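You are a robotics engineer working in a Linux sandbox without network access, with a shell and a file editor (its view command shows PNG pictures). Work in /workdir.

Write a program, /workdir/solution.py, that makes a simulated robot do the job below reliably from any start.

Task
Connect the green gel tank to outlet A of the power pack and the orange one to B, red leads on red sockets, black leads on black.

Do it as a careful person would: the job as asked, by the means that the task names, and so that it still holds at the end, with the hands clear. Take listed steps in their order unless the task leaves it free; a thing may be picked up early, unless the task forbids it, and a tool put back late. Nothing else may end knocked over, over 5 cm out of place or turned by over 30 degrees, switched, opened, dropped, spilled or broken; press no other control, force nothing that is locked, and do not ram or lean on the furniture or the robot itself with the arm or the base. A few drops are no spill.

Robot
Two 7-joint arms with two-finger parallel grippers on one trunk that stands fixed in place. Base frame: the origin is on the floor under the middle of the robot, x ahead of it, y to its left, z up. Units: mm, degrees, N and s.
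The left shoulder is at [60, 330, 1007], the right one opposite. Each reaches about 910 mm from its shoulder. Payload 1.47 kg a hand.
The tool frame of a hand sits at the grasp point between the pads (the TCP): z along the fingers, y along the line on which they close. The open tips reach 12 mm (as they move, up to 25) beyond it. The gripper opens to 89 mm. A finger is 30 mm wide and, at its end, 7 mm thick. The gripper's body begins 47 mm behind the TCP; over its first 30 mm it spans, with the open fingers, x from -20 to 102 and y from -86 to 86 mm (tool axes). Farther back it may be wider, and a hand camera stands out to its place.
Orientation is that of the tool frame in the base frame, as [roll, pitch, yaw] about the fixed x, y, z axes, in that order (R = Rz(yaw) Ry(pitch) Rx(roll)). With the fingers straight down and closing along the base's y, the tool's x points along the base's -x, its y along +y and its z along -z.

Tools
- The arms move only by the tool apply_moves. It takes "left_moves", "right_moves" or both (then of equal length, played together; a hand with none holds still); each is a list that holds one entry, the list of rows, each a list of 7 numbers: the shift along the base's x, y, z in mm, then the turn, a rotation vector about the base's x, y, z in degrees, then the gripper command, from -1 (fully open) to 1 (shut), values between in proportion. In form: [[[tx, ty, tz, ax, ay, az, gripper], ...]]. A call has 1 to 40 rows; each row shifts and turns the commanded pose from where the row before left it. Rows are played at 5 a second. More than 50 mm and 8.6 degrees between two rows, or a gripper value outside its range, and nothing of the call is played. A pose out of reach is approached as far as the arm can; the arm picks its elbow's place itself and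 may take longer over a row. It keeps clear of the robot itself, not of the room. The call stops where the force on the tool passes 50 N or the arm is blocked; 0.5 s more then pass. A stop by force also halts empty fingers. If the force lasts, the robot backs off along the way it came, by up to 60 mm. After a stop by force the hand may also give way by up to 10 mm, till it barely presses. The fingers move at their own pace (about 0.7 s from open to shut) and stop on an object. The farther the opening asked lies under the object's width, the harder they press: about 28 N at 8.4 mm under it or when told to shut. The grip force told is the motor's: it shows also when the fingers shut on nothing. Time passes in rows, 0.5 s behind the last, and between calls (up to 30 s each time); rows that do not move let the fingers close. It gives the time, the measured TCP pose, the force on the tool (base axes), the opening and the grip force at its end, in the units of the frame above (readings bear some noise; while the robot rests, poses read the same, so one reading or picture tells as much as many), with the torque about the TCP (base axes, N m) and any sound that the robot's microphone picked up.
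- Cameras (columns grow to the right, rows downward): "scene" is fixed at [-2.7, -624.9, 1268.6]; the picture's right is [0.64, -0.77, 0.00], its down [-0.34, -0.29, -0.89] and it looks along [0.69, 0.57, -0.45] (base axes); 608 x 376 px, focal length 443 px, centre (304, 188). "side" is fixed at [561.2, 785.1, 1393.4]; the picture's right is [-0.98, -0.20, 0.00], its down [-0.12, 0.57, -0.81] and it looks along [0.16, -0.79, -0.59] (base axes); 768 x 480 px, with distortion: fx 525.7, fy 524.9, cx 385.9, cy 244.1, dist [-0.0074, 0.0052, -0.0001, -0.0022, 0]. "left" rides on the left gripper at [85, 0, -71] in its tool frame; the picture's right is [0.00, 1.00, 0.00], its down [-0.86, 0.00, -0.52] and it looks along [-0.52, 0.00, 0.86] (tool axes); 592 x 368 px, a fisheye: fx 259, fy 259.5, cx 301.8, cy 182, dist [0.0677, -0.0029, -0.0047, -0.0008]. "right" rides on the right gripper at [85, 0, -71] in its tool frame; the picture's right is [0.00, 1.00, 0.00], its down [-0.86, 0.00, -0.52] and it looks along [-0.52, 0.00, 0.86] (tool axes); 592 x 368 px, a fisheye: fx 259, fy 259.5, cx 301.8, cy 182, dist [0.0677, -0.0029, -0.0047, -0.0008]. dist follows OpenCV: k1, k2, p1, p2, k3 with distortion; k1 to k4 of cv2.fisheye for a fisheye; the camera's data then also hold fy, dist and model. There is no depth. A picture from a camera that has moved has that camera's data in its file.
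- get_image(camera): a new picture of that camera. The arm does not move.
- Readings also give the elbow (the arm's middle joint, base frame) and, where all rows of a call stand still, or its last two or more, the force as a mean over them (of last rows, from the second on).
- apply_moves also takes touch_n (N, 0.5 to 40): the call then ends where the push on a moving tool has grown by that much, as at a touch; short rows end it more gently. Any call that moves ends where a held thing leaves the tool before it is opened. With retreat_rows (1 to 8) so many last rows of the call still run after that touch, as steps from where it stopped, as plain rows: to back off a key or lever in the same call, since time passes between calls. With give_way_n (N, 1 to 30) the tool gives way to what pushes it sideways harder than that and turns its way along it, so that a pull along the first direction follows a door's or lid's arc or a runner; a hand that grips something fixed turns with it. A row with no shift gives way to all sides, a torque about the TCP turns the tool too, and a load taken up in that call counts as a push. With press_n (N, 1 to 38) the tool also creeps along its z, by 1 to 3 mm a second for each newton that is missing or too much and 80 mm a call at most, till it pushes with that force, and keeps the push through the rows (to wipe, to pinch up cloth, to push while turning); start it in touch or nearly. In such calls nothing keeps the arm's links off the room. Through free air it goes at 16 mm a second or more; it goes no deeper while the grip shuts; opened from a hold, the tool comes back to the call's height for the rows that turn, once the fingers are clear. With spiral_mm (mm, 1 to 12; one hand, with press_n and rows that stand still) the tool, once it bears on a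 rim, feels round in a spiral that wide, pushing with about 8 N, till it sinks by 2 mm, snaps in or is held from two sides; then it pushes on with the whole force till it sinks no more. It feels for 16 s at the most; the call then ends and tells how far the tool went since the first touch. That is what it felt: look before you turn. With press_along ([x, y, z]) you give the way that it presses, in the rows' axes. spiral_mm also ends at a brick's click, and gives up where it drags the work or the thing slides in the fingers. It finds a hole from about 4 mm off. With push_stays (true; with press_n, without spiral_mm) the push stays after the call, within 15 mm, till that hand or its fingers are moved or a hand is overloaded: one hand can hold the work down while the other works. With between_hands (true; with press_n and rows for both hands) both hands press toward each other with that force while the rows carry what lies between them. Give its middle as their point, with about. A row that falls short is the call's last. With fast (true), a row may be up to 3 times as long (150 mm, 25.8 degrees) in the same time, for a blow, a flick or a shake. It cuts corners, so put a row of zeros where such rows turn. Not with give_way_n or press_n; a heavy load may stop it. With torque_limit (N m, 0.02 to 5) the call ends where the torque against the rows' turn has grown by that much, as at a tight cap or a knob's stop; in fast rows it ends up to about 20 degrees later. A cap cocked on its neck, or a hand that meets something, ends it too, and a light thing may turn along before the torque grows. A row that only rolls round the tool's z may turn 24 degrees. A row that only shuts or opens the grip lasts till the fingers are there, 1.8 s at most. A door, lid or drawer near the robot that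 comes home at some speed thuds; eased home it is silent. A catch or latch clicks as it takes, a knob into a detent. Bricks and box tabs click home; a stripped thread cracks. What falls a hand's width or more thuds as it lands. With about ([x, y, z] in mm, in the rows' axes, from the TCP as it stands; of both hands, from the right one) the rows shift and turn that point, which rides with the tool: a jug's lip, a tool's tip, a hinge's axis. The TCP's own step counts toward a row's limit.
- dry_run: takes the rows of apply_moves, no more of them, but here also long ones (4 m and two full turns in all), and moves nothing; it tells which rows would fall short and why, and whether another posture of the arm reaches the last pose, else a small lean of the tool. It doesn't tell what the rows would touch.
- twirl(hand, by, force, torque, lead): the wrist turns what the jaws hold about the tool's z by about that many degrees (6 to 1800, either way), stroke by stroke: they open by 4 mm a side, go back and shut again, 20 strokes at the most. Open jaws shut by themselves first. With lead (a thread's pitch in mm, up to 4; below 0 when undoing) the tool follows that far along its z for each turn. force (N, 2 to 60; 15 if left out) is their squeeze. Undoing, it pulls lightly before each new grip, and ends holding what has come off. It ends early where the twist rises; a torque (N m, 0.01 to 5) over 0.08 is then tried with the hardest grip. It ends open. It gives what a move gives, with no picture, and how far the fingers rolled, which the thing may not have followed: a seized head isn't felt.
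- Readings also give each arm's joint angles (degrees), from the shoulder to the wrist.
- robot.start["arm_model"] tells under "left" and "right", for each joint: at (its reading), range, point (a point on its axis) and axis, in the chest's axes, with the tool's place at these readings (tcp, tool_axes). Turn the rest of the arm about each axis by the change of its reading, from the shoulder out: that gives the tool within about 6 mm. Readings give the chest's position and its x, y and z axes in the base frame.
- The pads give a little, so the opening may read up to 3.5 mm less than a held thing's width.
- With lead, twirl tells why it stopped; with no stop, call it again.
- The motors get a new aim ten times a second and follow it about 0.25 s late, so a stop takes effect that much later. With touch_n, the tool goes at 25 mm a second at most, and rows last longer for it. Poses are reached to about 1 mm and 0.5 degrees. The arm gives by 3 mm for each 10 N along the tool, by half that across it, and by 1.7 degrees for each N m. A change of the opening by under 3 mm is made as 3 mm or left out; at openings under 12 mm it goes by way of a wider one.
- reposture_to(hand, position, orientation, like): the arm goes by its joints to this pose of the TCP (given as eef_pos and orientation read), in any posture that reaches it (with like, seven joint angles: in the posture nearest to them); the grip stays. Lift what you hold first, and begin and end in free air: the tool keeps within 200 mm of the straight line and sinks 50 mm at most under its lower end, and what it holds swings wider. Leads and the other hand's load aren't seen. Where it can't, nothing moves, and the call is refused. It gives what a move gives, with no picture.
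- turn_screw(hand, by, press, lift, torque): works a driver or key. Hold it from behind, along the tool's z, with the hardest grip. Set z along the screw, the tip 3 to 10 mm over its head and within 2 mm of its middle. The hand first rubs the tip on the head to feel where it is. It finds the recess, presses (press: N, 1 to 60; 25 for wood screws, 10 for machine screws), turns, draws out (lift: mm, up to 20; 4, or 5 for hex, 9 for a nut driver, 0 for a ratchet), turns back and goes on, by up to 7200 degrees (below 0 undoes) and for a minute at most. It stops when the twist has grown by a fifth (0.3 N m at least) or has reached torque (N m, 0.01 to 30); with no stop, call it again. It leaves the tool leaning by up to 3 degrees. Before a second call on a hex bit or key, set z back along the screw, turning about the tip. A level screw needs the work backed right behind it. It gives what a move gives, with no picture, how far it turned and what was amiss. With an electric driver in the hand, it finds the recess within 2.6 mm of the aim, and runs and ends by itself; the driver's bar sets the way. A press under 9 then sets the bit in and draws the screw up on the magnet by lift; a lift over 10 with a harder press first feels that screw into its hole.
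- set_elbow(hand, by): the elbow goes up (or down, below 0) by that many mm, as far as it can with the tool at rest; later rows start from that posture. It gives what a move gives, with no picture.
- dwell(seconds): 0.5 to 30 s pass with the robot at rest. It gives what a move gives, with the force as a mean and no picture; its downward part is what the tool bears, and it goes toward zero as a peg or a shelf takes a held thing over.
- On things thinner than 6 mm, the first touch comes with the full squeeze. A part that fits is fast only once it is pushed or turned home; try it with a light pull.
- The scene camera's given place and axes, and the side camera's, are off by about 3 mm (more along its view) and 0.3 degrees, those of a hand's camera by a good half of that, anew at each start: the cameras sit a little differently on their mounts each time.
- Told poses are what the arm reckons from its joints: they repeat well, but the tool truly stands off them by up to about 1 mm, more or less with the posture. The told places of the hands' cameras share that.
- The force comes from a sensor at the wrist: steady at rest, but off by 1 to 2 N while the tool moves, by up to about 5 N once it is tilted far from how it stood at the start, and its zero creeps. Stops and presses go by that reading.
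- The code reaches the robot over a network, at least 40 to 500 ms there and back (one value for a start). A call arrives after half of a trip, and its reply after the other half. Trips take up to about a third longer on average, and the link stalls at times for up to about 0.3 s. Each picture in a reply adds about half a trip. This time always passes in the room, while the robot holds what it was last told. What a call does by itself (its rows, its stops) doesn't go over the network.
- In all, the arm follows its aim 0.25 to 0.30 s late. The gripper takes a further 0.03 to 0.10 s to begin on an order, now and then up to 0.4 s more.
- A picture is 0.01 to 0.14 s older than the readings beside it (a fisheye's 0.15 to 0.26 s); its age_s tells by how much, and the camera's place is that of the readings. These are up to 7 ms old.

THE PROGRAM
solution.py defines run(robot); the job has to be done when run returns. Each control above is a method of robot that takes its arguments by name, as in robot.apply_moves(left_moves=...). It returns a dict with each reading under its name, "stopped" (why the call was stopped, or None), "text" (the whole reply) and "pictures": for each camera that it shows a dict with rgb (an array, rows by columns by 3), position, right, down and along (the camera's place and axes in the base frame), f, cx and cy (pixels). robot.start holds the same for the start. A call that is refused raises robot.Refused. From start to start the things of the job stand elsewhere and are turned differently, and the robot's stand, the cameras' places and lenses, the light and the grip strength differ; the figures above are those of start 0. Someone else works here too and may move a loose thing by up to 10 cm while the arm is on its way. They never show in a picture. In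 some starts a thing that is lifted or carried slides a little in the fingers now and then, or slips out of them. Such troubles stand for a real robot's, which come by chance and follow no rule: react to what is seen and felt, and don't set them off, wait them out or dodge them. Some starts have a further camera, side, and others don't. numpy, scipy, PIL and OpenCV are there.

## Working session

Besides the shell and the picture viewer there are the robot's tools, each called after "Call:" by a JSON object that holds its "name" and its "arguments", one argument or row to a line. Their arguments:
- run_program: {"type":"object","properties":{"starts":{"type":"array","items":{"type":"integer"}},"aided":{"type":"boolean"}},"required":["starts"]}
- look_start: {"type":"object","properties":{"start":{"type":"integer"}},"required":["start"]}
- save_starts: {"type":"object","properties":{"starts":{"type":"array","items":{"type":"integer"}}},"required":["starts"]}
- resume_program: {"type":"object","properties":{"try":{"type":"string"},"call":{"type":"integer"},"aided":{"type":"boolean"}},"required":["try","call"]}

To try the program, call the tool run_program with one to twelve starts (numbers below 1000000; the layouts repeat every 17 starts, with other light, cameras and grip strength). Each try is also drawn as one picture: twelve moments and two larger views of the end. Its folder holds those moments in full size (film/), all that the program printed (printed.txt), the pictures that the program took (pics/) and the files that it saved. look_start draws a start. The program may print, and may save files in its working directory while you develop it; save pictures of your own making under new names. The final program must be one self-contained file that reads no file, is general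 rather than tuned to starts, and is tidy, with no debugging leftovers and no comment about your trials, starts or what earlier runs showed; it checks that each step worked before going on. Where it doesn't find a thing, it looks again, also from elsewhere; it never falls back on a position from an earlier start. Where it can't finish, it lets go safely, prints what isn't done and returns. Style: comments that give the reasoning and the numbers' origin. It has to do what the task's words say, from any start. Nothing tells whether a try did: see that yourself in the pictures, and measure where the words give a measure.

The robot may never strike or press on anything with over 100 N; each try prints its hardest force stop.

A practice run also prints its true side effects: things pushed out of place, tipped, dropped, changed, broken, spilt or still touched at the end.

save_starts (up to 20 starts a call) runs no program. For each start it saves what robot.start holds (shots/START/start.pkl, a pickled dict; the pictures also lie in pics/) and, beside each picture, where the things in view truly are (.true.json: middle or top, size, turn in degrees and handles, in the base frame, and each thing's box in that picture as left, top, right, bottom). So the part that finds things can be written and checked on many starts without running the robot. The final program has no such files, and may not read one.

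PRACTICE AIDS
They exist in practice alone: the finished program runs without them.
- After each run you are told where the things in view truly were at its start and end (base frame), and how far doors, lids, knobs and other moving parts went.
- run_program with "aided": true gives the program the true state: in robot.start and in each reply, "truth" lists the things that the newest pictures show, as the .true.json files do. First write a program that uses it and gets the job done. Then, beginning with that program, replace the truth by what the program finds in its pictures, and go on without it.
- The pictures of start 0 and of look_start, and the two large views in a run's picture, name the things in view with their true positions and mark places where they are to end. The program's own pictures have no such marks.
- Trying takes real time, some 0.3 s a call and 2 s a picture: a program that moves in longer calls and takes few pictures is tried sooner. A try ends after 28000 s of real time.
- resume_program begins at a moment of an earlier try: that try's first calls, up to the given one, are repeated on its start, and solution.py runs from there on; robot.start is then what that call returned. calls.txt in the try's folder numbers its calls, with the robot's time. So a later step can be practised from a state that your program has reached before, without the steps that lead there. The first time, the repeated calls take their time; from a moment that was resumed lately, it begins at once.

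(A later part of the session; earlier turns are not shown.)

View /workdir/w/m.png

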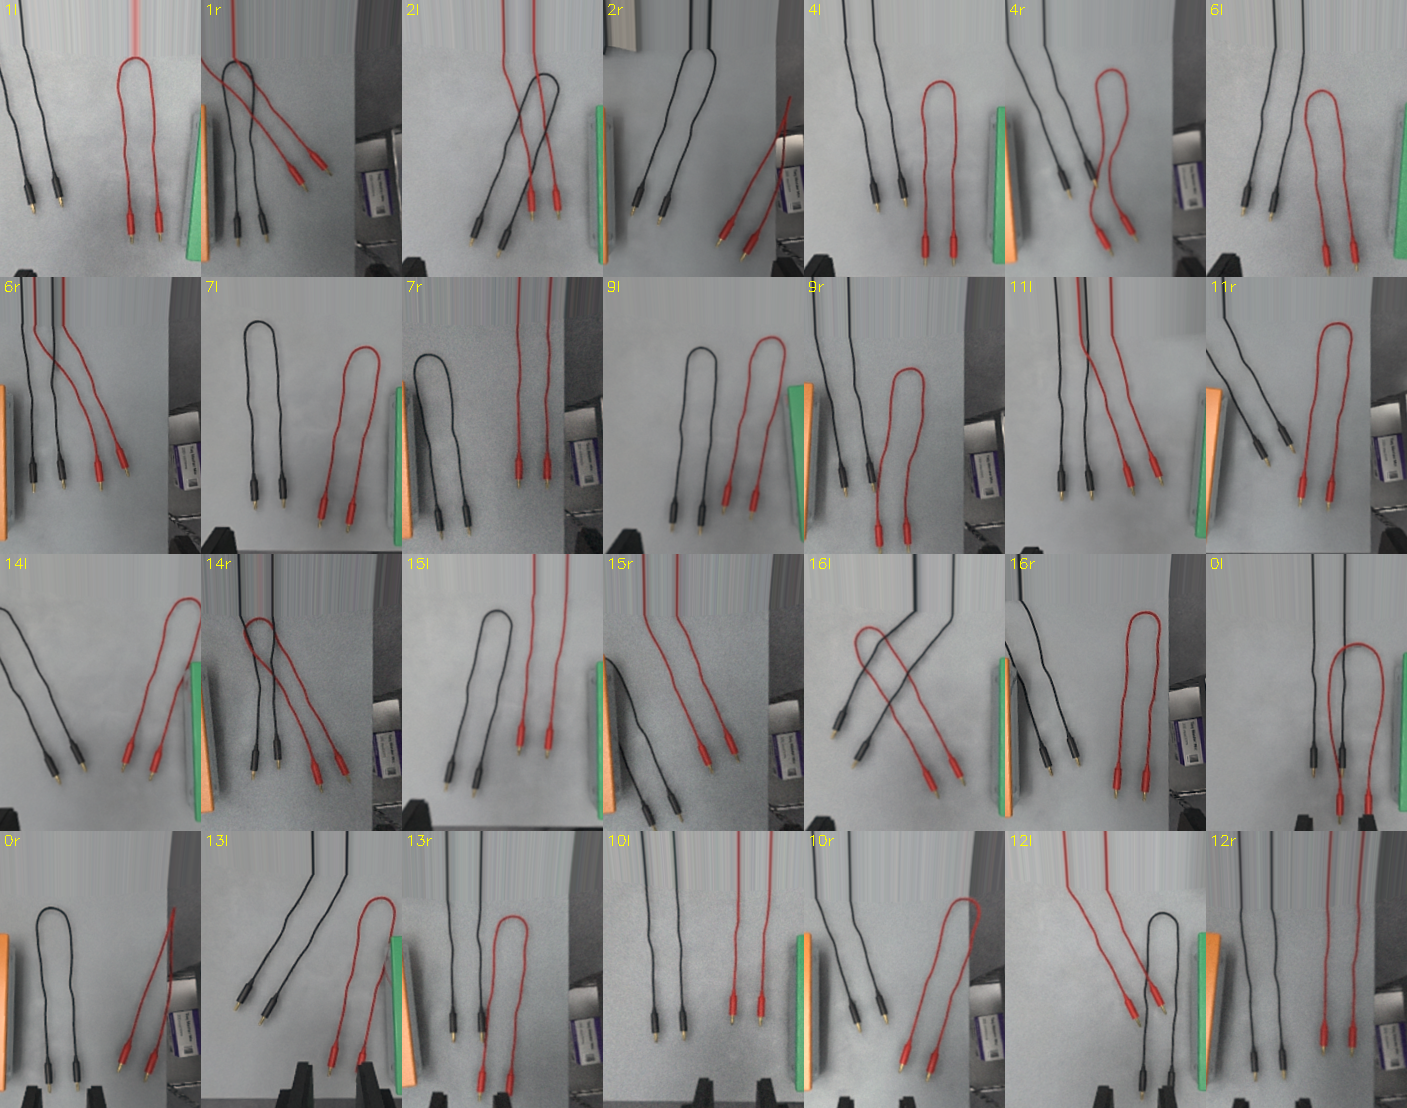

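```bash
cd /workdir && ls && cat mk.sh && wc -l src/* && cat src/10_head.py src/20_see.py
```

```text
mk.sh
pics
runs
shots
solution.py
src
start0
w
#!/bin/bash
# mk.sh = dev build with logging; mk.sh final = clean build
cd /workdir
if [ "$1" = final ]; then cat src/*.py > solution.py; else cat src/*.py w/dev.py $1 > solution.py; fi
python3 -c "import ast;ast.parse(open('solution.py').read())" && (python3 -m pyflakes solution.py 2>/dev/null; wc -l solution.py)
   70 src/10_head.py
  283 src/20_see.py
  196 src/30_hand.py
  122 src/40_bench.py
  549 src/50_worker.py
 1220 total
"""Wire two gel tanks to a power pack with four banana leads.

Each hand works the tank on its own side of the pack.  It takes a plug from the table across the
barrel, with its camera on the cable's side, so that pin and socket show between the fingers in one
picture and the camera's errors cancel.  A lead goes to the tank first and then to the pack, which
the other hand holds down.  Units: mm, degrees, N; base frame unless said otherwise.
"""
from collections import namedtuple

import cv2
import numpy as np
from scipy.ndimage import map_coordinates
from scipy.optimize import minimize
from scipy.spatial.transform import Rotation

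X, Y, UP = np.eye(3)

# The equipment's sizes, measured in the hand cameras' pictures.  Heights count from the table.
TANK_HALF = (108, 55)
LID_TOP = 62
POST_TOP = 81
POST_ALONG = {'red': 76, 'black': -76}          # from the lid's middle, toward its red end
PACK_HALF = (75, 95)
PACK_TOP = 94
SOCKET_HEIGHT = 42
# Sockets to the left of the middle of the pack's face: outlet A (green tank), outlet B (orange).
SOCKET_LEFT = {('green', 'black'): 68, ('green', 'red'): 26,
               ('orange', 'black'): -26, ('orange', 'red'): -68}
PIN = 16                # a plug is a 16 mm pin, a 32 mm barrel and a 10 mm sleeve
PLUG_RADIUS = 6
TIP_TO_MIDDLE = 29

# The gripper.  With the jaws nearly shut the fingertips stand 25 mm beyond the TCP.
FINGERTIP = 25
JAWS = 22               # 5 mm of play on each side of a barrel, and narrow enough between leads
SNUG = 15               # the narrowest opening that does not yet touch a barrel
GRIP_BACK = 6.5         # this far behind a plug's middle the 30 mm pads end 4.5 mm short of the pin
# Outline of one finger and its links: (tool z, reach in y beyond the pad, half width in x).
FINGER = ((25, 7, 15), (8, 12, 15), (-22, 19, 15), (-37, 37, 15), (-50, 46, 31), (-77, 46, 31))

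Pose = namedtuple('Pose', 'at heading')
# A plug's heading runs from pin to cable, and its tilt raises the cable's end.
Plug = namedtuple('Plug', 'at heading colour score crowd tilt', defaults=[0])


class Trouble(Exception):
    """A step did not work out; the caller looks again and tries anew."""


def toward(heading):
    return np.array([np.cos(np.radians(heading)), np.sin(np.radians(heading)), 0.0])


def heading_of(vector):
    return float(np.degrees(np.arctan2(vector[1], vector[0])))


def wrap(angle, near=0):
    """The angle, give or take whole turns, that lies within half a turn of `near`."""
    return (angle - near + 180) % 360 - 180 + near


def norm(vector):
    return float(np.linalg.norm(vector))


def unit(vector):
    return vector / norm(vector)


# ---------------------------------------------------------------------------------------- seeing

def finger_points(width):
    """Corners of both fingers' outlines in the tool frame, one array for each finger."""
    return [np.array([(sx * half, side * (width / 2 + y), z) for z, reach, half in FINGER
                      for y in (0, reach) for sx in (-1, 1)]) for side in (-1, 1)]


class View:
    """A hand camera's picture with its fisheye model."""

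    def __init__(self, picture, mount, shift, width):
        """`mount` is the camera's told place and axes on the tool, `shift` what it is off by."""
        self.eye = np.array(picture['position'], float)
        self.axes = np.column_stack([picture[k] for k in ('right', 'down', 'along')])
        self.focal = np.array([picture['f'], picture.get('fy', picture['f'])])
        self.centre = np.array([picture['cx'], picture['cy']])
        self.dist = np.array(picture['dist'], float)
        self.tool = self.axes @ mount[1].T
        self.tcp = self.eye - self.tool @ mount[0]
        self.eye += self.tool @ shift
        # Table, floor and walls are grey, so the median tint of the picture is the colour cast.
        rgb = np.asarray(picture['rgb'], np.float32)
        lit = rgb[rgb.min(axis=2) > 25]
        self.rgb = rgb / np.median(lit / lit.mean(axis=1, keepdims=True), axis=0)
        # The black fingers look like black plugs, so what they cover counts as unseen.
        self.open = np.ones(rgb.shape[:2], np.uint8)
        for finger in finger_points(width):
            for k in range(0, len(finger) - 4, 4):
                corners = self.pixels(self.tcp + finger[k:k + 8] @ self.tool.T)
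                cv2.fillConvexPoly(self.open, cv2.convexHull(np.int32(corners)), 0)
        self.open = cv2.erode(self.open, np.ones((7, 7), np.uint8))     # and 3 px of blur

    def pixels(self, points):
        q = (points - self.eye) @ self.axes
        off = np.hypot(q[..., 0], q[..., 1])
        angle = np.arctan2(off, q[..., 2])
        bent = angle * np.polyval([*self.dist[3::-1], 1], angle ** 2)
        pixels = q[..., :2] * (bent / np.maximum(off, 1e-9))[..., None] * self.focal + self.centre
        return np.where(angle[..., None] < 1.5, pixels, pixels * 9)     # the model ends near 90 deg

    def onto(self, point, plane, normal):
        """Where the line of sight through `point` meets the plane through `plane`."""
        ray = point - self.eye
        return self.eye + ray * ((plane - self.eye) @ normal) / (ray @ normal)


class Chart:
    """A view redrawn true to scale on a plane, with x down the rows and y along the columns."""

    def __init__(self, view, middle, half, step, axes=(X, Y)):
        self.middle, self.step, self.axes = np.array(middle, float), step, np.array(axes)
        self.half = np.round(np.array(half) / step).astype(int)
        rows, columns = np.mgrid[-self.half[0]:self.half[0] + 1, -self.half[1]:self.half[1] + 1]
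        points = self.middle + np.dstack([rows, columns]) * step @ self.axes
        pixels = view.pixels(points).astype(np.float32)
        rgb = cv2.remap(view.rgb, pixels, None, cv2.INTER_CUBIC, borderMode=cv2.BORDER_REPLICATE)
        # The offset keeps the grain in dark parts from showing as colour.
        self.red, self.green, self.blue = np.maximum(rgb, 0).transpose(2, 0, 1) + 6
        rim = np.linalg.norm((pixels - view.centre) / view.focal, axis=2) > 1.12    # lens's edge
        self.seen = (cv2.remap(view.open, pixels, None, cv2.INTER_NEAREST) > 0) & ~rim

    def darkness(self, widest):
        """0 to 1: how much darker than their surroundings things up to `widest` across are.

        Green is used because red and black leads are equally dark in it."""
        size = int(widest / self.step) | 1
        smooth = cv2.GaussianBlur(self.green, (0, 0), 1.2 / self.step)
        ground = cv2.morphologyEx(smooth, cv2.MORPH_CLOSE,
                                  cv2.getStructuringElement(cv2.MORPH_ELLIPSE, (size, size)))
        return np.clip(1 - self.green / ground, 0, 1) * self.seen

    def offsets(self, pattern, turn):
        c, s = np.cos(np.radians(turn)), np.sin(np.radians(turn))
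        return pattern[:, :2] @ [[c, s], [-s, c]] / self.step

    def read(self, layer, pattern, pose):
        """The layer's weighted sum under a pattern laid at the given pose."""
        spots = self.half + self.axes @ (pose.at - self.middle) / self.step \
            + self.offsets(pattern, pose.heading)
        return float(map_coordinates(layer, spots.T, order=1) @ pattern[:, 2])

    def response(self, layer, pattern, turn):
        """What `read` gives at every pixel."""
        spots = np.round(self.offsets(pattern, turn)).astype(int)
        reach = np.abs(spots).max(axis=0)
        kernel = np.zeros(2 * reach + 1, np.float32)
        np.add.at(kernel, tuple((spots + reach).T), pattern[:, 2])
        return cv2.filter2D(np.float32(layer), -1, kernel, borderType=cv2.BORDER_REPLICATE)

    def matches(self, parts, turns=(0,), apart=10):
        """Yields (score, pose) of a thing, the best first.

        Its parts are pairs of layer and pattern.  The weakest part gives the score, so that all
        of them have to be there; all together then settle the pose."""
        best = np.full(self.seen.shape, -np.inf, np.float32)
        best_turn = np.zeros_like(best)
        for turn in turns:
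            weakest = np.min([self.response(*part, turn) for part in parts], axis=0)
            best_turn[weakest > best] = turn
            best = np.maximum(best, weakest)

        def pose(x):
            return Pose(self.middle + x[:2] @ self.axes, x[2] if len(turns) > 1 else turns[0])

        while True:
            peak = np.unravel_index(best.argmax(), best.shape)
            start = np.r_[(peak - self.half) * self.step, best_turn[peak]]
            simplex = start + np.vstack([np.zeros(3), np.diag([self.step, self.step, 3])])
            fit = minimize(lambda x: -sum(self.read(*part, pose(x)) for part in parts), start,
                           method='Nelder-Mead', options={'initial_simplex': simplex, 'maxfev': 200})
            yield float(best[peak]), pose(fit.x)
            cv2.circle(best, (int(peak[1]), int(peak[0])), int(apart / self.step), -9, -1)


def patch(xs, ys, weight, pitch=1.0):
    """Points (x, y, weight) that fill a rectangle and share the weight."""
    x, y = np.meshgrid(*(np.linspace(a, b, int(abs(b - a) / pitch) + 1) for a, b in (xs, ys)))
    return np.column_stack([x.ravel(), y.ravel(), np.full(x.size, weight / x.size)])


def both_sides(xs, ys, weight, pitch=1.0):
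    half = patch(xs, ys, weight / 2, pitch)
    return np.vstack([half, half * [1, -1, 1]])


def arc(radii, start, weight, span=60):
    points = [r * toward(a)[:2] for r in radii for a in range(start, start + span, 15)]
    return np.column_stack([points, np.full(len(points), weight / len(points))])


def excess(a, b):
    """By how much one colour channel outweighs another, whatever the brightness."""
    return (a - b) / (a + b)


def lid_pattern():
    """The whole lid, and a 6 mm band on each side of its edge that pins the edge down."""
    long, wide = TANK_HALF
    parts = [patch((-long, long), (-wide, wide), 0.5, 4)]
    for offset, weight in ((-1, 0.125), (1, -0.125)):
        band = np.array([1, 6]) * offset
        ends = patch(long + band, (-wide, wide), weight / 2, 2)
        parts += [both_sides((-long, long), wide + band, weight, 2), ends, ends * [-1, 1, 1]]
    return np.vstack(parts)


def find_tank(view, colour, middle, half):
    """Score (1: all of it in plain view) and pose of a lid in the plane of `middle`.

    The heading points to the red post."""
    chart = Chart(view, middle, half, 2)
    warm, yellow = excess(chart.red, chart.green), excess(chart.green, chart.blue)
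    # The lids reach 0.25 in this measure, their glow on the white pack 0.08.
    tint = np.minimum(warm if colour == 'orange' else -warm, yellow)
    lid = np.clip((tint - 0.12) / 0.05, -1, 1) * chart.seen
    score, tank = next(chart.matches([(lid, lid_pattern())], range(-90, 90, 4)))
    redness = {}
    for heading in (tank.heading, tank.heading + 180):
        post = tank.at + POST_ALONG['red'] * toward(heading) + (POST_TOP - LID_TOP) * UP
        top = Chart(view, post, (9, 9), 1)
        redness[heading] = np.median(excess(top.red, top.green))
    return score, Pose(tank.at, wrap(max(redness, key=redness.get)))


def find_pack(view, middle, half):
    """Score and pose of the pack's top; the heading points from its face to its back.

    It is known by its vents: six dark lines of 140 mm, from 3 to 53 mm behind the middle."""
    chart = Chart(view, middle, half, 1.25)
    vents = [patch((x - 1, x + 1), (-68, 68), 1 / 6) for x in range(3, 54, 10)]
    ribs = [patch((x - 1, x + 1), (-68, 68), -1 / 7) for x in range(-2, 59, 10)]
    plain = [both_sides((0, 56), (72, 80), -0.15), both_sides((0, 56), (60, 68), 0.15),
             patch((-14, -4), (-68, 68), -0.2), patch((60, 68), (-68, 68), -0.2)]
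    return next(chart.matches([(chart.darkness(9), np.vstack(vents + ribs + plain))],
                              np.arange(-45, 46, 1.5)))


# A plug as seen from above, about its middle, with x from the pin to the cable: a dark barrel with
# light flanks that ends at the pin and goes on as a thin cable, and the pin's yellow.
BARREL = np.vstack([patch((-11, 17), (-4.5, 4.5), 1), both_sides((-11, 17), (8, 11), -0.8),
                    both_sides((-26, -15), (3.5, 6), -0.3), patch((20, 40), (-1.5, 1.5), 0.2),
                    both_sides((26, 40), (5, 8), -0.2)])
BRASS = [np.vstack([patch((-27, -15), (-1.2, 1.2), 1), patch((-27, -15), flank, -1)])
         for flank in ((4, 6), (-6, -4))]
CORE = patch((-10, 16), (-4, 4), 1)
FINGER_ROOM = both_sides((-10, 23), (8.5, 19), 1)


def find_plugs(view, middle, half, axes=(X, Y)):
    """The free plugs that lie in a plane through `middle`, the plainest first."""
    chart = Chart(view, middle, half, 1, axes)
    dark = np.clip((chart.darkness(35) - 0.2) / 0.3, 0, 1)      # a lead gives 0.6, its shadow 0.2
    yellow = np.minimum(chart.red, chart.green) - chart.blue
    brass = np.clip(yellow / cv2.blur(chart.green, (25, 25)), 0, 0.25) * chart.seen * 6
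    parts = [(dark, BARREL)] * 2 + [(brass, pattern) for pattern in BRASS]
    plugs = []
    for count, (score, pose) in enumerate(chart.matches(parts, range(-180, 180, 10), apart=11)):
        if score < 0.4 or count == 25:
            return plugs
        redness = chart.read(excess(chart.red, chart.green), CORE, pose)
        if chart.read(dark, CORE, pose) > 0.68 and all(norm(pose.at - p.at) > 9 for p in plugs):
            plugs.append(Plug(*pose, 'red' if redness > 0.25 else 'black', score,
                              chart.read(np.float32(dark > 0.7), FINGER_ROOM, pose)))


def find_hole(view, guess, inward):
    """Score, place and colour of the empty socket near `guess`, on a face square to `inward`.

    Its mouth is a light ring, 2.9 mm in radius, round a dark hole."""
    across = unit(view.tool[:, 1] - inward * (view.tool[:, 1] @ inward))
    chart = Chart(view, guess, (22, 18), 0.3, (np.cross(inward, across), across))
    light = np.log(cv2.GaussianBlur(chart.green + chart.blue, (0, 0), 1))
    # Every sixth of the ring has to be lighter than both sides of it, which no edge or letter is.
    sixths = [np.vstack([arc([2.6, 2.9, 3.2], start, 1), arc(beside, start, -1)])
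              for start in range(0, 360, 60) for beside in ([0.6, 1.2], [4.6, 5.2])]
    score, hole = next(chart.matches([(light, sixth) for sixth in sixths]))
    redness = chart.read(excess(chart.red, chart.green), arc([5, 6], 0, 1, 360), hole)
    return score, hole.at, 'red' if redness > 0.25 else 'black'


def find_tip(view, guess, within):
    """Score and place of the held pin's tip, both it and `guess` in the tool frame, and how long
    a piece of the pin shows before the barrel.

    One view leaves its depth open: it is taken to lie at the guess's tool z."""
    chart = Chart(view, view.tcp + view.tool @ guess, (within + 15, 7), 0.3, view.tool.T[:2])
    brass = excess(np.minimum(chart.red, chart.green), chart.blue)
    end = np.vstack([patch((0.3, 4), (-1, 1), 1, 0.5), patch((-4, -0.3), (-1, 1), -1, 0.5)])
    sides = [np.vstack([patch((1.5, 5), (-1, 1), 1, 0.5), patch((1.5, 5), ys, -1, 0.5)])
             for ys in ((3, 4), (-4, -3))]
    for score, seen in chart.matches([(brass, part) for part in (end, end, *sides)], apart=2):
        tip = view.tool.T @ (seen.at - view.tcp)
        # The jaws hold the plug in their middle, or beside a cable that they caught with it.
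        if abs(tip[1]) < 2.5 and abs(tip[0] - guess[0]) < within or score < 0:
            break
    along = [chart.read(brass, patch((x, x), (-1, 1), 1, 0.5), seen) for x in np.arange(1.5, 15, 0.25)]
    return score, tip, 1.5 + 0.25 * np.sum(np.minimum.accumulate(along) > np.median(along[:10]) / 2)


def find_camera_shift(view, width):
    """Score, and the shift of the camera on its mount that makes it see the fingertips in place.

    A camera sits up to 4 mm off, which would use up the play between the jaws and a plug."""
    middle = np.array([13.8, 0, FINGERTIP])     # of the fingertips' corners on the camera's side
    chart = Chart(view, view.tcp + view.tool @ middle, (9, 22), 0.3, view.tool.T[:2])
    end = np.vstack([patch((-2, -0.3), (2, 5), -1, 0.5), patch((0.3, 2), (2, 5), 1, 0.5)])
    pad = np.vstack([patch((-8, -1), (1, 2.7), -1, 0.5), patch((-8, -1), (-1.3, 0.4), 1, 0.5)])
    edges = [(edge + [0, width / 2, 0]) * [1, side, 1] for edge in (end, pad) for side in (-1, 1)]
    score, seen = next(chart.matches([(np.log(chart.green), edge) for edge in edges]))
    return score, middle - view.tool.T @ (seen.at - view.tcp)


def nearest_point(*sights):
    """The point nearest to some (eye, point) lines of sight, and by how much they miss it."""
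    across = [np.eye(3) - np.outer(p - eye, p - eye) / norm(p - eye) ** 2 for eye, p in sights]
    point = np.linalg.solve(sum(across), sum(m @ eye for m, (eye, _) in zip(across, sights)))
    return point, sum(norm(m @ (point - eye)) for m, (eye, _) in zip(across, sights))


def fit_plug(views, plug):
    """The plug in space, from a view from above and one from aside; None if they do not agree.

    Each view shows it best in a plane that holds its axis and faces the camera.  The axis is where
    the two planes of sight through the plug meet."""
    at, axis = plug.at, toward(plug.heading)
    for _ in range(3):
        sights, normals = [], []
        for view in views:
            axes = np.array([axis, unit(np.cross(at - view.eye, axis))])
            seen = [other for other in find_plugs(view, at, (70, 70), axes)
                    if other.colour == plug.colour and abs(other.heading) < 50]
            if not seen:
                return None
            other = min(seen, key=lambda other: norm(other.at - at))
            sights.append((view.eye, other.at))
            normals.append(np.cross(other.at - view.eye, toward(other.heading)[:2] @ axes))
        at, miss = nearest_point(*sights)
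        axis = unit(np.cross(*normals) * (np.cross(*normals) @ axis))
    if miss > 4:
        return None
    return plug._replace(at=at, heading=heading_of(axis), tilt=float(np.degrees(np.arcsin(axis[2]))))
```

```bash
cd /workdir && cat src/30_hand.py src/40_bench.py
```

```text
# ---------------------------------------------------------------------------------------- moving

def tool_axes(angles):
    """The tool's axes for (heading, pitch, roll).

    At zero the fingers point down and tool x, the camera's side, lies along the heading.  Pitch
    raises tool x; roll turns about it and swings the fingers to the left."""
    heading, pitch, roll = angles
    return Rotation.from_euler('ZYX', [heading, -pitch, roll], degrees=True).as_matrix() * [1, -1, -1]


def turn_between(a, b):
    return Rotation.from_matrix(b @ a.T).as_rotvec(degrees=True)


class Link:
    """The robot and its latest reply, which holds the readings of both arms."""

    def __init__(self, robot):
        self.robot, self.reply = robot, robot.start

    def call(self, tool, **arguments):
        try:
            self.reply = getattr(self.robot, tool)(**arguments)
        except self.robot.Refused as refusal:
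            raise Trouble(f'{tool} was refused ({refusal})') from None
        return self.reply


class Hand:
    """One arm.  Its heading counts whole turns, as the wrist cannot go round and round."""

    # N m per radian, fitted to how the tool gives under known loads.
    JOINT_STIFFNESS = np.array([1400, 1200, 750, 750, 1000, 550, 1e9])

    def __init__(self, link, name):
        self.link, self.name, self.side = link, name, 1 if name == 'left' else -1
        self.model = link.reply['arm_model'][name]
        self.chest = np.array(link.reply['chest position'], float)
        self.shoulder = self.chest + self.model['point'][0]
        picture = link.reply['pictures'][name]
        self.mount = (self.axes.T @ (picture['position'] - self.tcp),
                      self.axes.T @ np.column_stack([picture[k] for k in ('right', 'down', 'along')]))
        self.camera_shift = np.zeros(3)
        self.opening = JAWS
        wound = self.bearing(self.tcp) + self.side * self.read('joint angles')[6]
        self.angles = np.array([wrap(heading_of(self.axes[:, 0]), wound), 0, 0])
        self.tip = None                 # of the held plug's pin, in the tool frame
        self.snapped = False

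    def read(self, what):
        return np.array(self.link.reply[f'{self.name}_{what}'], float)

    @property
    def tcp(self):
        return self.read('eef_pos')

    @property
    def axes(self):
        return Rotation.from_euler('xyz', self.read('orientation'), degrees=True).as_matrix()

    @property
    def wrench(self):
        return np.r_[self.read('wrist_force'), self.read('torque')]

    def bearing(self, point):
        """Heading from the shoulder to a point; the last joint turns 175 deg either way of it."""
        return heading_of(point - self.shoulder)

    def reaches(self, at, angles):
        """By the arm's model the wrist is 247 mm behind the TCP and 76 aside; it gets 649 far."""
        fingers = tool_axes(angles)[:, 2]
        offset = at - 247 * fingers - self.shoulder
        return np.hypot(offset @ fingers, norm(np.cross(offset, fingers)) - 76) < 638

    def within_reach(self, at, angles):
        """The place, drawn in toward the shoulder at its height as far as the arm needs."""
        at = np.array(at, float)
        while not self.reaches(at, angles) and norm((at - self.shoulder)[:2]) > 400:
            at -= 5 * toward(self.bearing(at))
        return at

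    def look(self):
        picture = self.link.robot.get_image(camera=self.name)['pictures'][self.name]
        return View(picture, self.mount, self.camera_shift, float(self.read('gripper_width')))

    def play(self, steps, **options):
        """Plays (shift, turn) steps and tells whether something stopped them."""
        rows = [[*map(float, step), 1 - 2 * self.opening / 89] for step in steps]
        for first in range(0, len(rows), 40):
            reply = self.link.call('apply_moves', **{f'{self.name}_moves': [rows[first:first + 40]]},
                                   **options)
            self.snapped |= 'snap' in str(reply.get('heard'))
            if reply['stopped']:
                return True
        return False

    def grip(self, opening):
        self.opening = opening
        self.play([np.zeros(6)])

    def press(self, push, **options):
        """Stands for two seconds, in which the robot builds up this push."""
        self.play([np.zeros(6)] * 10, press_n=norm(push), press_along=list(push / norm(push)),
                  **options)

    def travel(self, way, step, **options):
        """Follows (position, angles) waypoints, None for unchanged; tells whether it was stopped."""
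        at, axes, angles = self.tcp, self.axes, self.angles
        steps, passed = [], [angles]
        for goal, goal_angles in way:
            goal = at if goal is None else np.array(goal, float)
            goal_angles = angles if goal_angles is None else np.array(goal_angles, float)
            count = int(max(norm(goal - at) / step, np.abs(goal_angles - angles).sum() / 8)) + 1
            for between in np.linspace(angles, goal_angles, count + 1)[1:]:
                turn = turn_between(axes, tool_axes(between))
                parts = int(norm(turn) / 8.5) + 1
                steps += [np.r_[(goal - at) / count, turn] / parts] * parts
                axes = tool_axes(between)
                passed.append(between)
            at, angles = goal, goal_angles
        # A row at rest lets the arm catch up, since a picture is older than its reply.
        stopped = self.play(steps + [np.zeros(6)] * (not options), **options)
        astray = norm(turn_between(self.axes, axes)) > 6 or norm(self.tcp - at) > 15
        self.angles = angles if not stopped and not astray else \
            min(passed, key=lambda a: norm(turn_between(self.axes, tool_axes(a))))
        if astray and not stopped:
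            raise Trouble('a pose is out of reach')
        return stopped

    def go(self, *way, step=40):
        """A move through free air."""
        if self.travel(way, step):
            raise Trouble(f'the {self.name} arm was stopped: {self.link.reply["stopped"]}')

    def haul(self, *way):
        """A move on which a lead may catch; 3.5 N at a corner would swing a tank round.

        The force reading drifts as the tool tilts, so the way keeps its pitch and roll."""
        if self.travel(way, 10, touch_n=2):
            raise Trouble('the lead caught on something or slipped')

    def feel(self, at, newtons=3, step=5):
        """A slow move that ends at a touch; tells whether there was one."""
        return self.travel([(at, None)], step, touch_n=newtons)

    def unwind(self, at, angles):
        """Goes by the joints into the plain posture: elbow on top and forearm not rolled.

        Left to itself the elbow drifts, and from there the wrist may fold the wrong way."""
        bearing = self.bearing(at)
        like = [-self.side * bearing, 5, 0, 110, 0, 55, self.side * (angles[0] - bearing)]
        orientation = Rotation.from_matrix(tool_axes(angles)).as_euler('xyz', degrees=True)
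        self.link.call('reposture_to', hand=self.name, position=[*map(float, at)],
                       orientation=[*map(float, orientation)], like=[*map(float, like)])
        if norm(turn_between(self.axes, tool_axes(angles))) > 6:
            raise Trouble('the arm did not get back into its plain posture')
        self.angles = np.array(angles, float)

    def compliance(self):
        """How far the tool gives (mm, deg) under a wrench (N, N m) in the present posture."""
        turn, shift, points, directions = np.eye(3), self.chest, [], []
        for point, axis, zero, angle in zip(*(np.array(self.model[k]) for k in ('point', 'axis', 'at')),
                                            self.read('joint angles')):
            points.append(turn @ point + shift)
            directions.append(turn @ axis)
            joint = Rotation.from_rotvec(axis * (angle - zero), degrees=True).as_matrix()
            turn, shift = turn @ joint, shift + turn @ (point - joint @ point)
        jacobian = np.hstack([np.cross(directions, self.tcp - points) / 1000, directions]).T
        give = jacobian / self.JOINT_STIFFNESS @ jacobian.T * np.repeat([1000, 57.3], 3)[:, None]
        # The tool's own give: 0.29 mm/N along the fingers, 0.19 across, 1.66 deg per N m.
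        give[:3, :3] += 0.19 * np.eye(3) + 0.10 * np.outer(self.axes[:, 2], self.axes[:, 2])
        give[3:, 3:] += 1.66 * np.eye(3)
        return give

    def bear(self, push, point, rest, advance=np.zeros(3)):
        """Makes a point of the tool push with just this force, square and with no side load.

        The arm gives about 1 mm/N, and not along the load: a plain push would bind a pin in its
        socket.  So the command leads by the give to come.  `rest` is the wrench in free air."""
        lever, square = self.axes @ point, tool_axes(self.angles)
        wanted = -np.r_[push, np.cross(lever / 1000, push)]
        step = self.compliance() @ (self.wrench - rest - wanted)
        step += np.r_[advance + lever - square @ point, turn_between(self.axes, square)]
        count = max(3, int(norm(step[:3]) / 4))
        return self.play([step / count] * count)

    def unload(self, point, rest):
        for _ in range(2):
            self.bear(np.zeros(3), point, rest)

    def holds_plug(self):
        # The barrel is 12 mm thick; the pads give up to 3.5, and a cable beside it adds up to 3.
        return self.opening == 0 and 8.5 < self.read('gripper_width') < 15.5


# ------------------------------------------------------------------------------ where things are

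Socket = namedtuple('Socket', 'tank colour on_pack')


def describe(socket):
    place = f'outlet {"AB"[socket.tank == "orange"]}' if socket.on_pack else f'the {socket.tank} tank'
    return f'{socket.colour} socket of {place}'


def lying_height(tilt):
    """How high a plug's middle is when it rests on its barrel's rims or on its 4 mm pin's tip."""
    sin, cos = np.sin(np.radians(tilt)), np.cos(np.radians(tilt))
    return max(ahead * sin + radius * cos
               for ahead, radius in ((TIP_TO_MIDDLE, 2), (13, PLUG_RADIUS), (-19, PLUG_RADIUS)))


def box_distance(points, pose, half, top):
    """How far points lie outside a box that stands on the table; below zero inside."""
    along, across = toward(pose.heading), toward(pose.heading + 90)
    out = np.column_stack([np.abs((points - pose.at) @ along) - half[0],
                           np.abs((points - pose.at) @ across) - half[1], points[:, 2] - top])
    return np.linalg.norm(np.maximum(out, 0), axis=1) + np.minimum(out.max(axis=1), 0)


def gripper_points():
    """Points on the outside of the gripper, its jaws ready for a plug, in the tool frame."""
    points = [np.linspace(finger[k], finger[k + 4], 6)
              for finger in finger_points(JAWS) for k in range(len(finger) - 4)]
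    points.append([(104, y, -69) for y in (-25, 25)] + [(-54, y, -84) for y in (-30, 30)])
    return np.vstack(points)            # the last are the camera and the box on the other side


class Bench:
    """What is known of the table, the pack, the tanks and the plugs that are in."""

    GRIPPER = gripper_points()

    def __init__(self):
        self.table = None
        self.pack = None
        self.tanks = {}
        self.seated = set()

    def level(self, point, height):
        return np.array([point[0], point[1], self.table + height])

    def mouth(self, socket):
        """The middle of a socket's mouth, and the way into it."""
        if socket.on_pack:
            inward, left = toward(self.pack.heading), toward(self.pack.heading + 90)
            at = self.pack.at - PACK_HALF[0] * inward + SOCKET_LEFT[socket[:2]] * left
            return self.level(at, SOCKET_HEIGHT), inward
        tank = self.tanks[socket.tank]
        return self.level(tank.at + POST_ALONG[socket.colour] * toward(tank.heading), POST_TOP), -UP

    def clearance(self, points):
        """The least distance from these points to the pack, the tanks and the seated plugs."""
        boxes = [(self.pack, PACK_HALF, PACK_TOP)]
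        for name, tank in self.tanks.items():
            boxes.append((tank, TANK_HALF, LID_TOP))
            for colour in POST_ALONG:
                post = Socket(name, colour, False)
                boxes.append((Pose(self.mouth(post)[0], tank.heading), (13, 13),
                              POST_TOP + 45 * (post in self.seated)))
        for socket in self.seated:
            if socket.on_pack:
                at, inward = self.mouth(socket)
                boxes.append((Pose(at - 21 * inward, self.pack.heading), (21, 6), SOCKET_HEIGHT + 6))
        return min(box_distance(points, pose, half, self.table + top).min()
                   for pose, half, top in boxes)

    def room(self, at, angles):
        return self.clearance(at + self.GRIPPER @ tool_axes(angles).T)

    def survey(self, views):
        """Finds both tanks, the pack between them and the table's height in a view of each side.

        Gives the tanks' colours, or None."""
        def best_tank(view, names, heights):
            return max(((*find_tank(view, name, [*view.tcp[:2] + [80, 0], z], (280, 330)), name)
                        for name in names for z in heights), key=lambda found: found[0])

        # A lid has its true size only in a chart at its true height.
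        lids = [best_tank(view, ('green', 'orange'), view.tcp[2] - np.arange(150, 330, 25))
                for view in views]
        names = [name for _, _, name in lids]
        if min(score for score, _, _ in lids) < 0.4 or names[0] == names[1]:
            return None
        # The two views of the pack's top then give the height to a few millimetres.
        top = (lids[0][1].at + lids[1][1].at) / 2 + (PACK_TOP - LID_TOP) * UP
        for _ in range(2):
            packs = [find_pack(view, top, (220, 200)) for view in views]
            top, miss = nearest_point(*((view.eye, pack.at) for view, (_, pack) in zip(views, packs)))
        if min(score for score, _ in packs) < 0.17 or miss > 12:
            return None
        self.table = top[2] - PACK_TOP
        self.pack = Pose(top, np.mean([pack.heading for _, pack in packs]))
        for view, name in zip(views, names):
            self.tanks[name] = best_tank(view, [name], [self.table + LID_TOP])[1]
        return names

    def track_tank(self, view, name):
        """Follows a tank, which may have been moved by up to 10 cm; tells whether it was seen."""
        known = self.tanks[name]
        score, tank = find_tank(view, name, self.level(known.at, LID_TOP), (230, 180))
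        if score > 0.4:
            self.tanks[name] = Pose(tank.at, known.heading + wrap(2 * (tank.heading - known.heading)) / 2)
        return score > 0.4

    def track_pack(self, view):
        score, pack = find_pack(view, self.level(self.pack.at, PACK_TOP), (190, 200))
        if score > 0.17:
            self.pack = pack
        return score > 0.17

    def free_plugs(self, view, middle, half):
        """Plugs in a level plane, without those that would lie behind something solid."""
        return [plug for plug in find_plugs(view, middle, half)
                if self.clearance(np.linspace(plug.at, view.eye, 60)[1:]) > 0]
```

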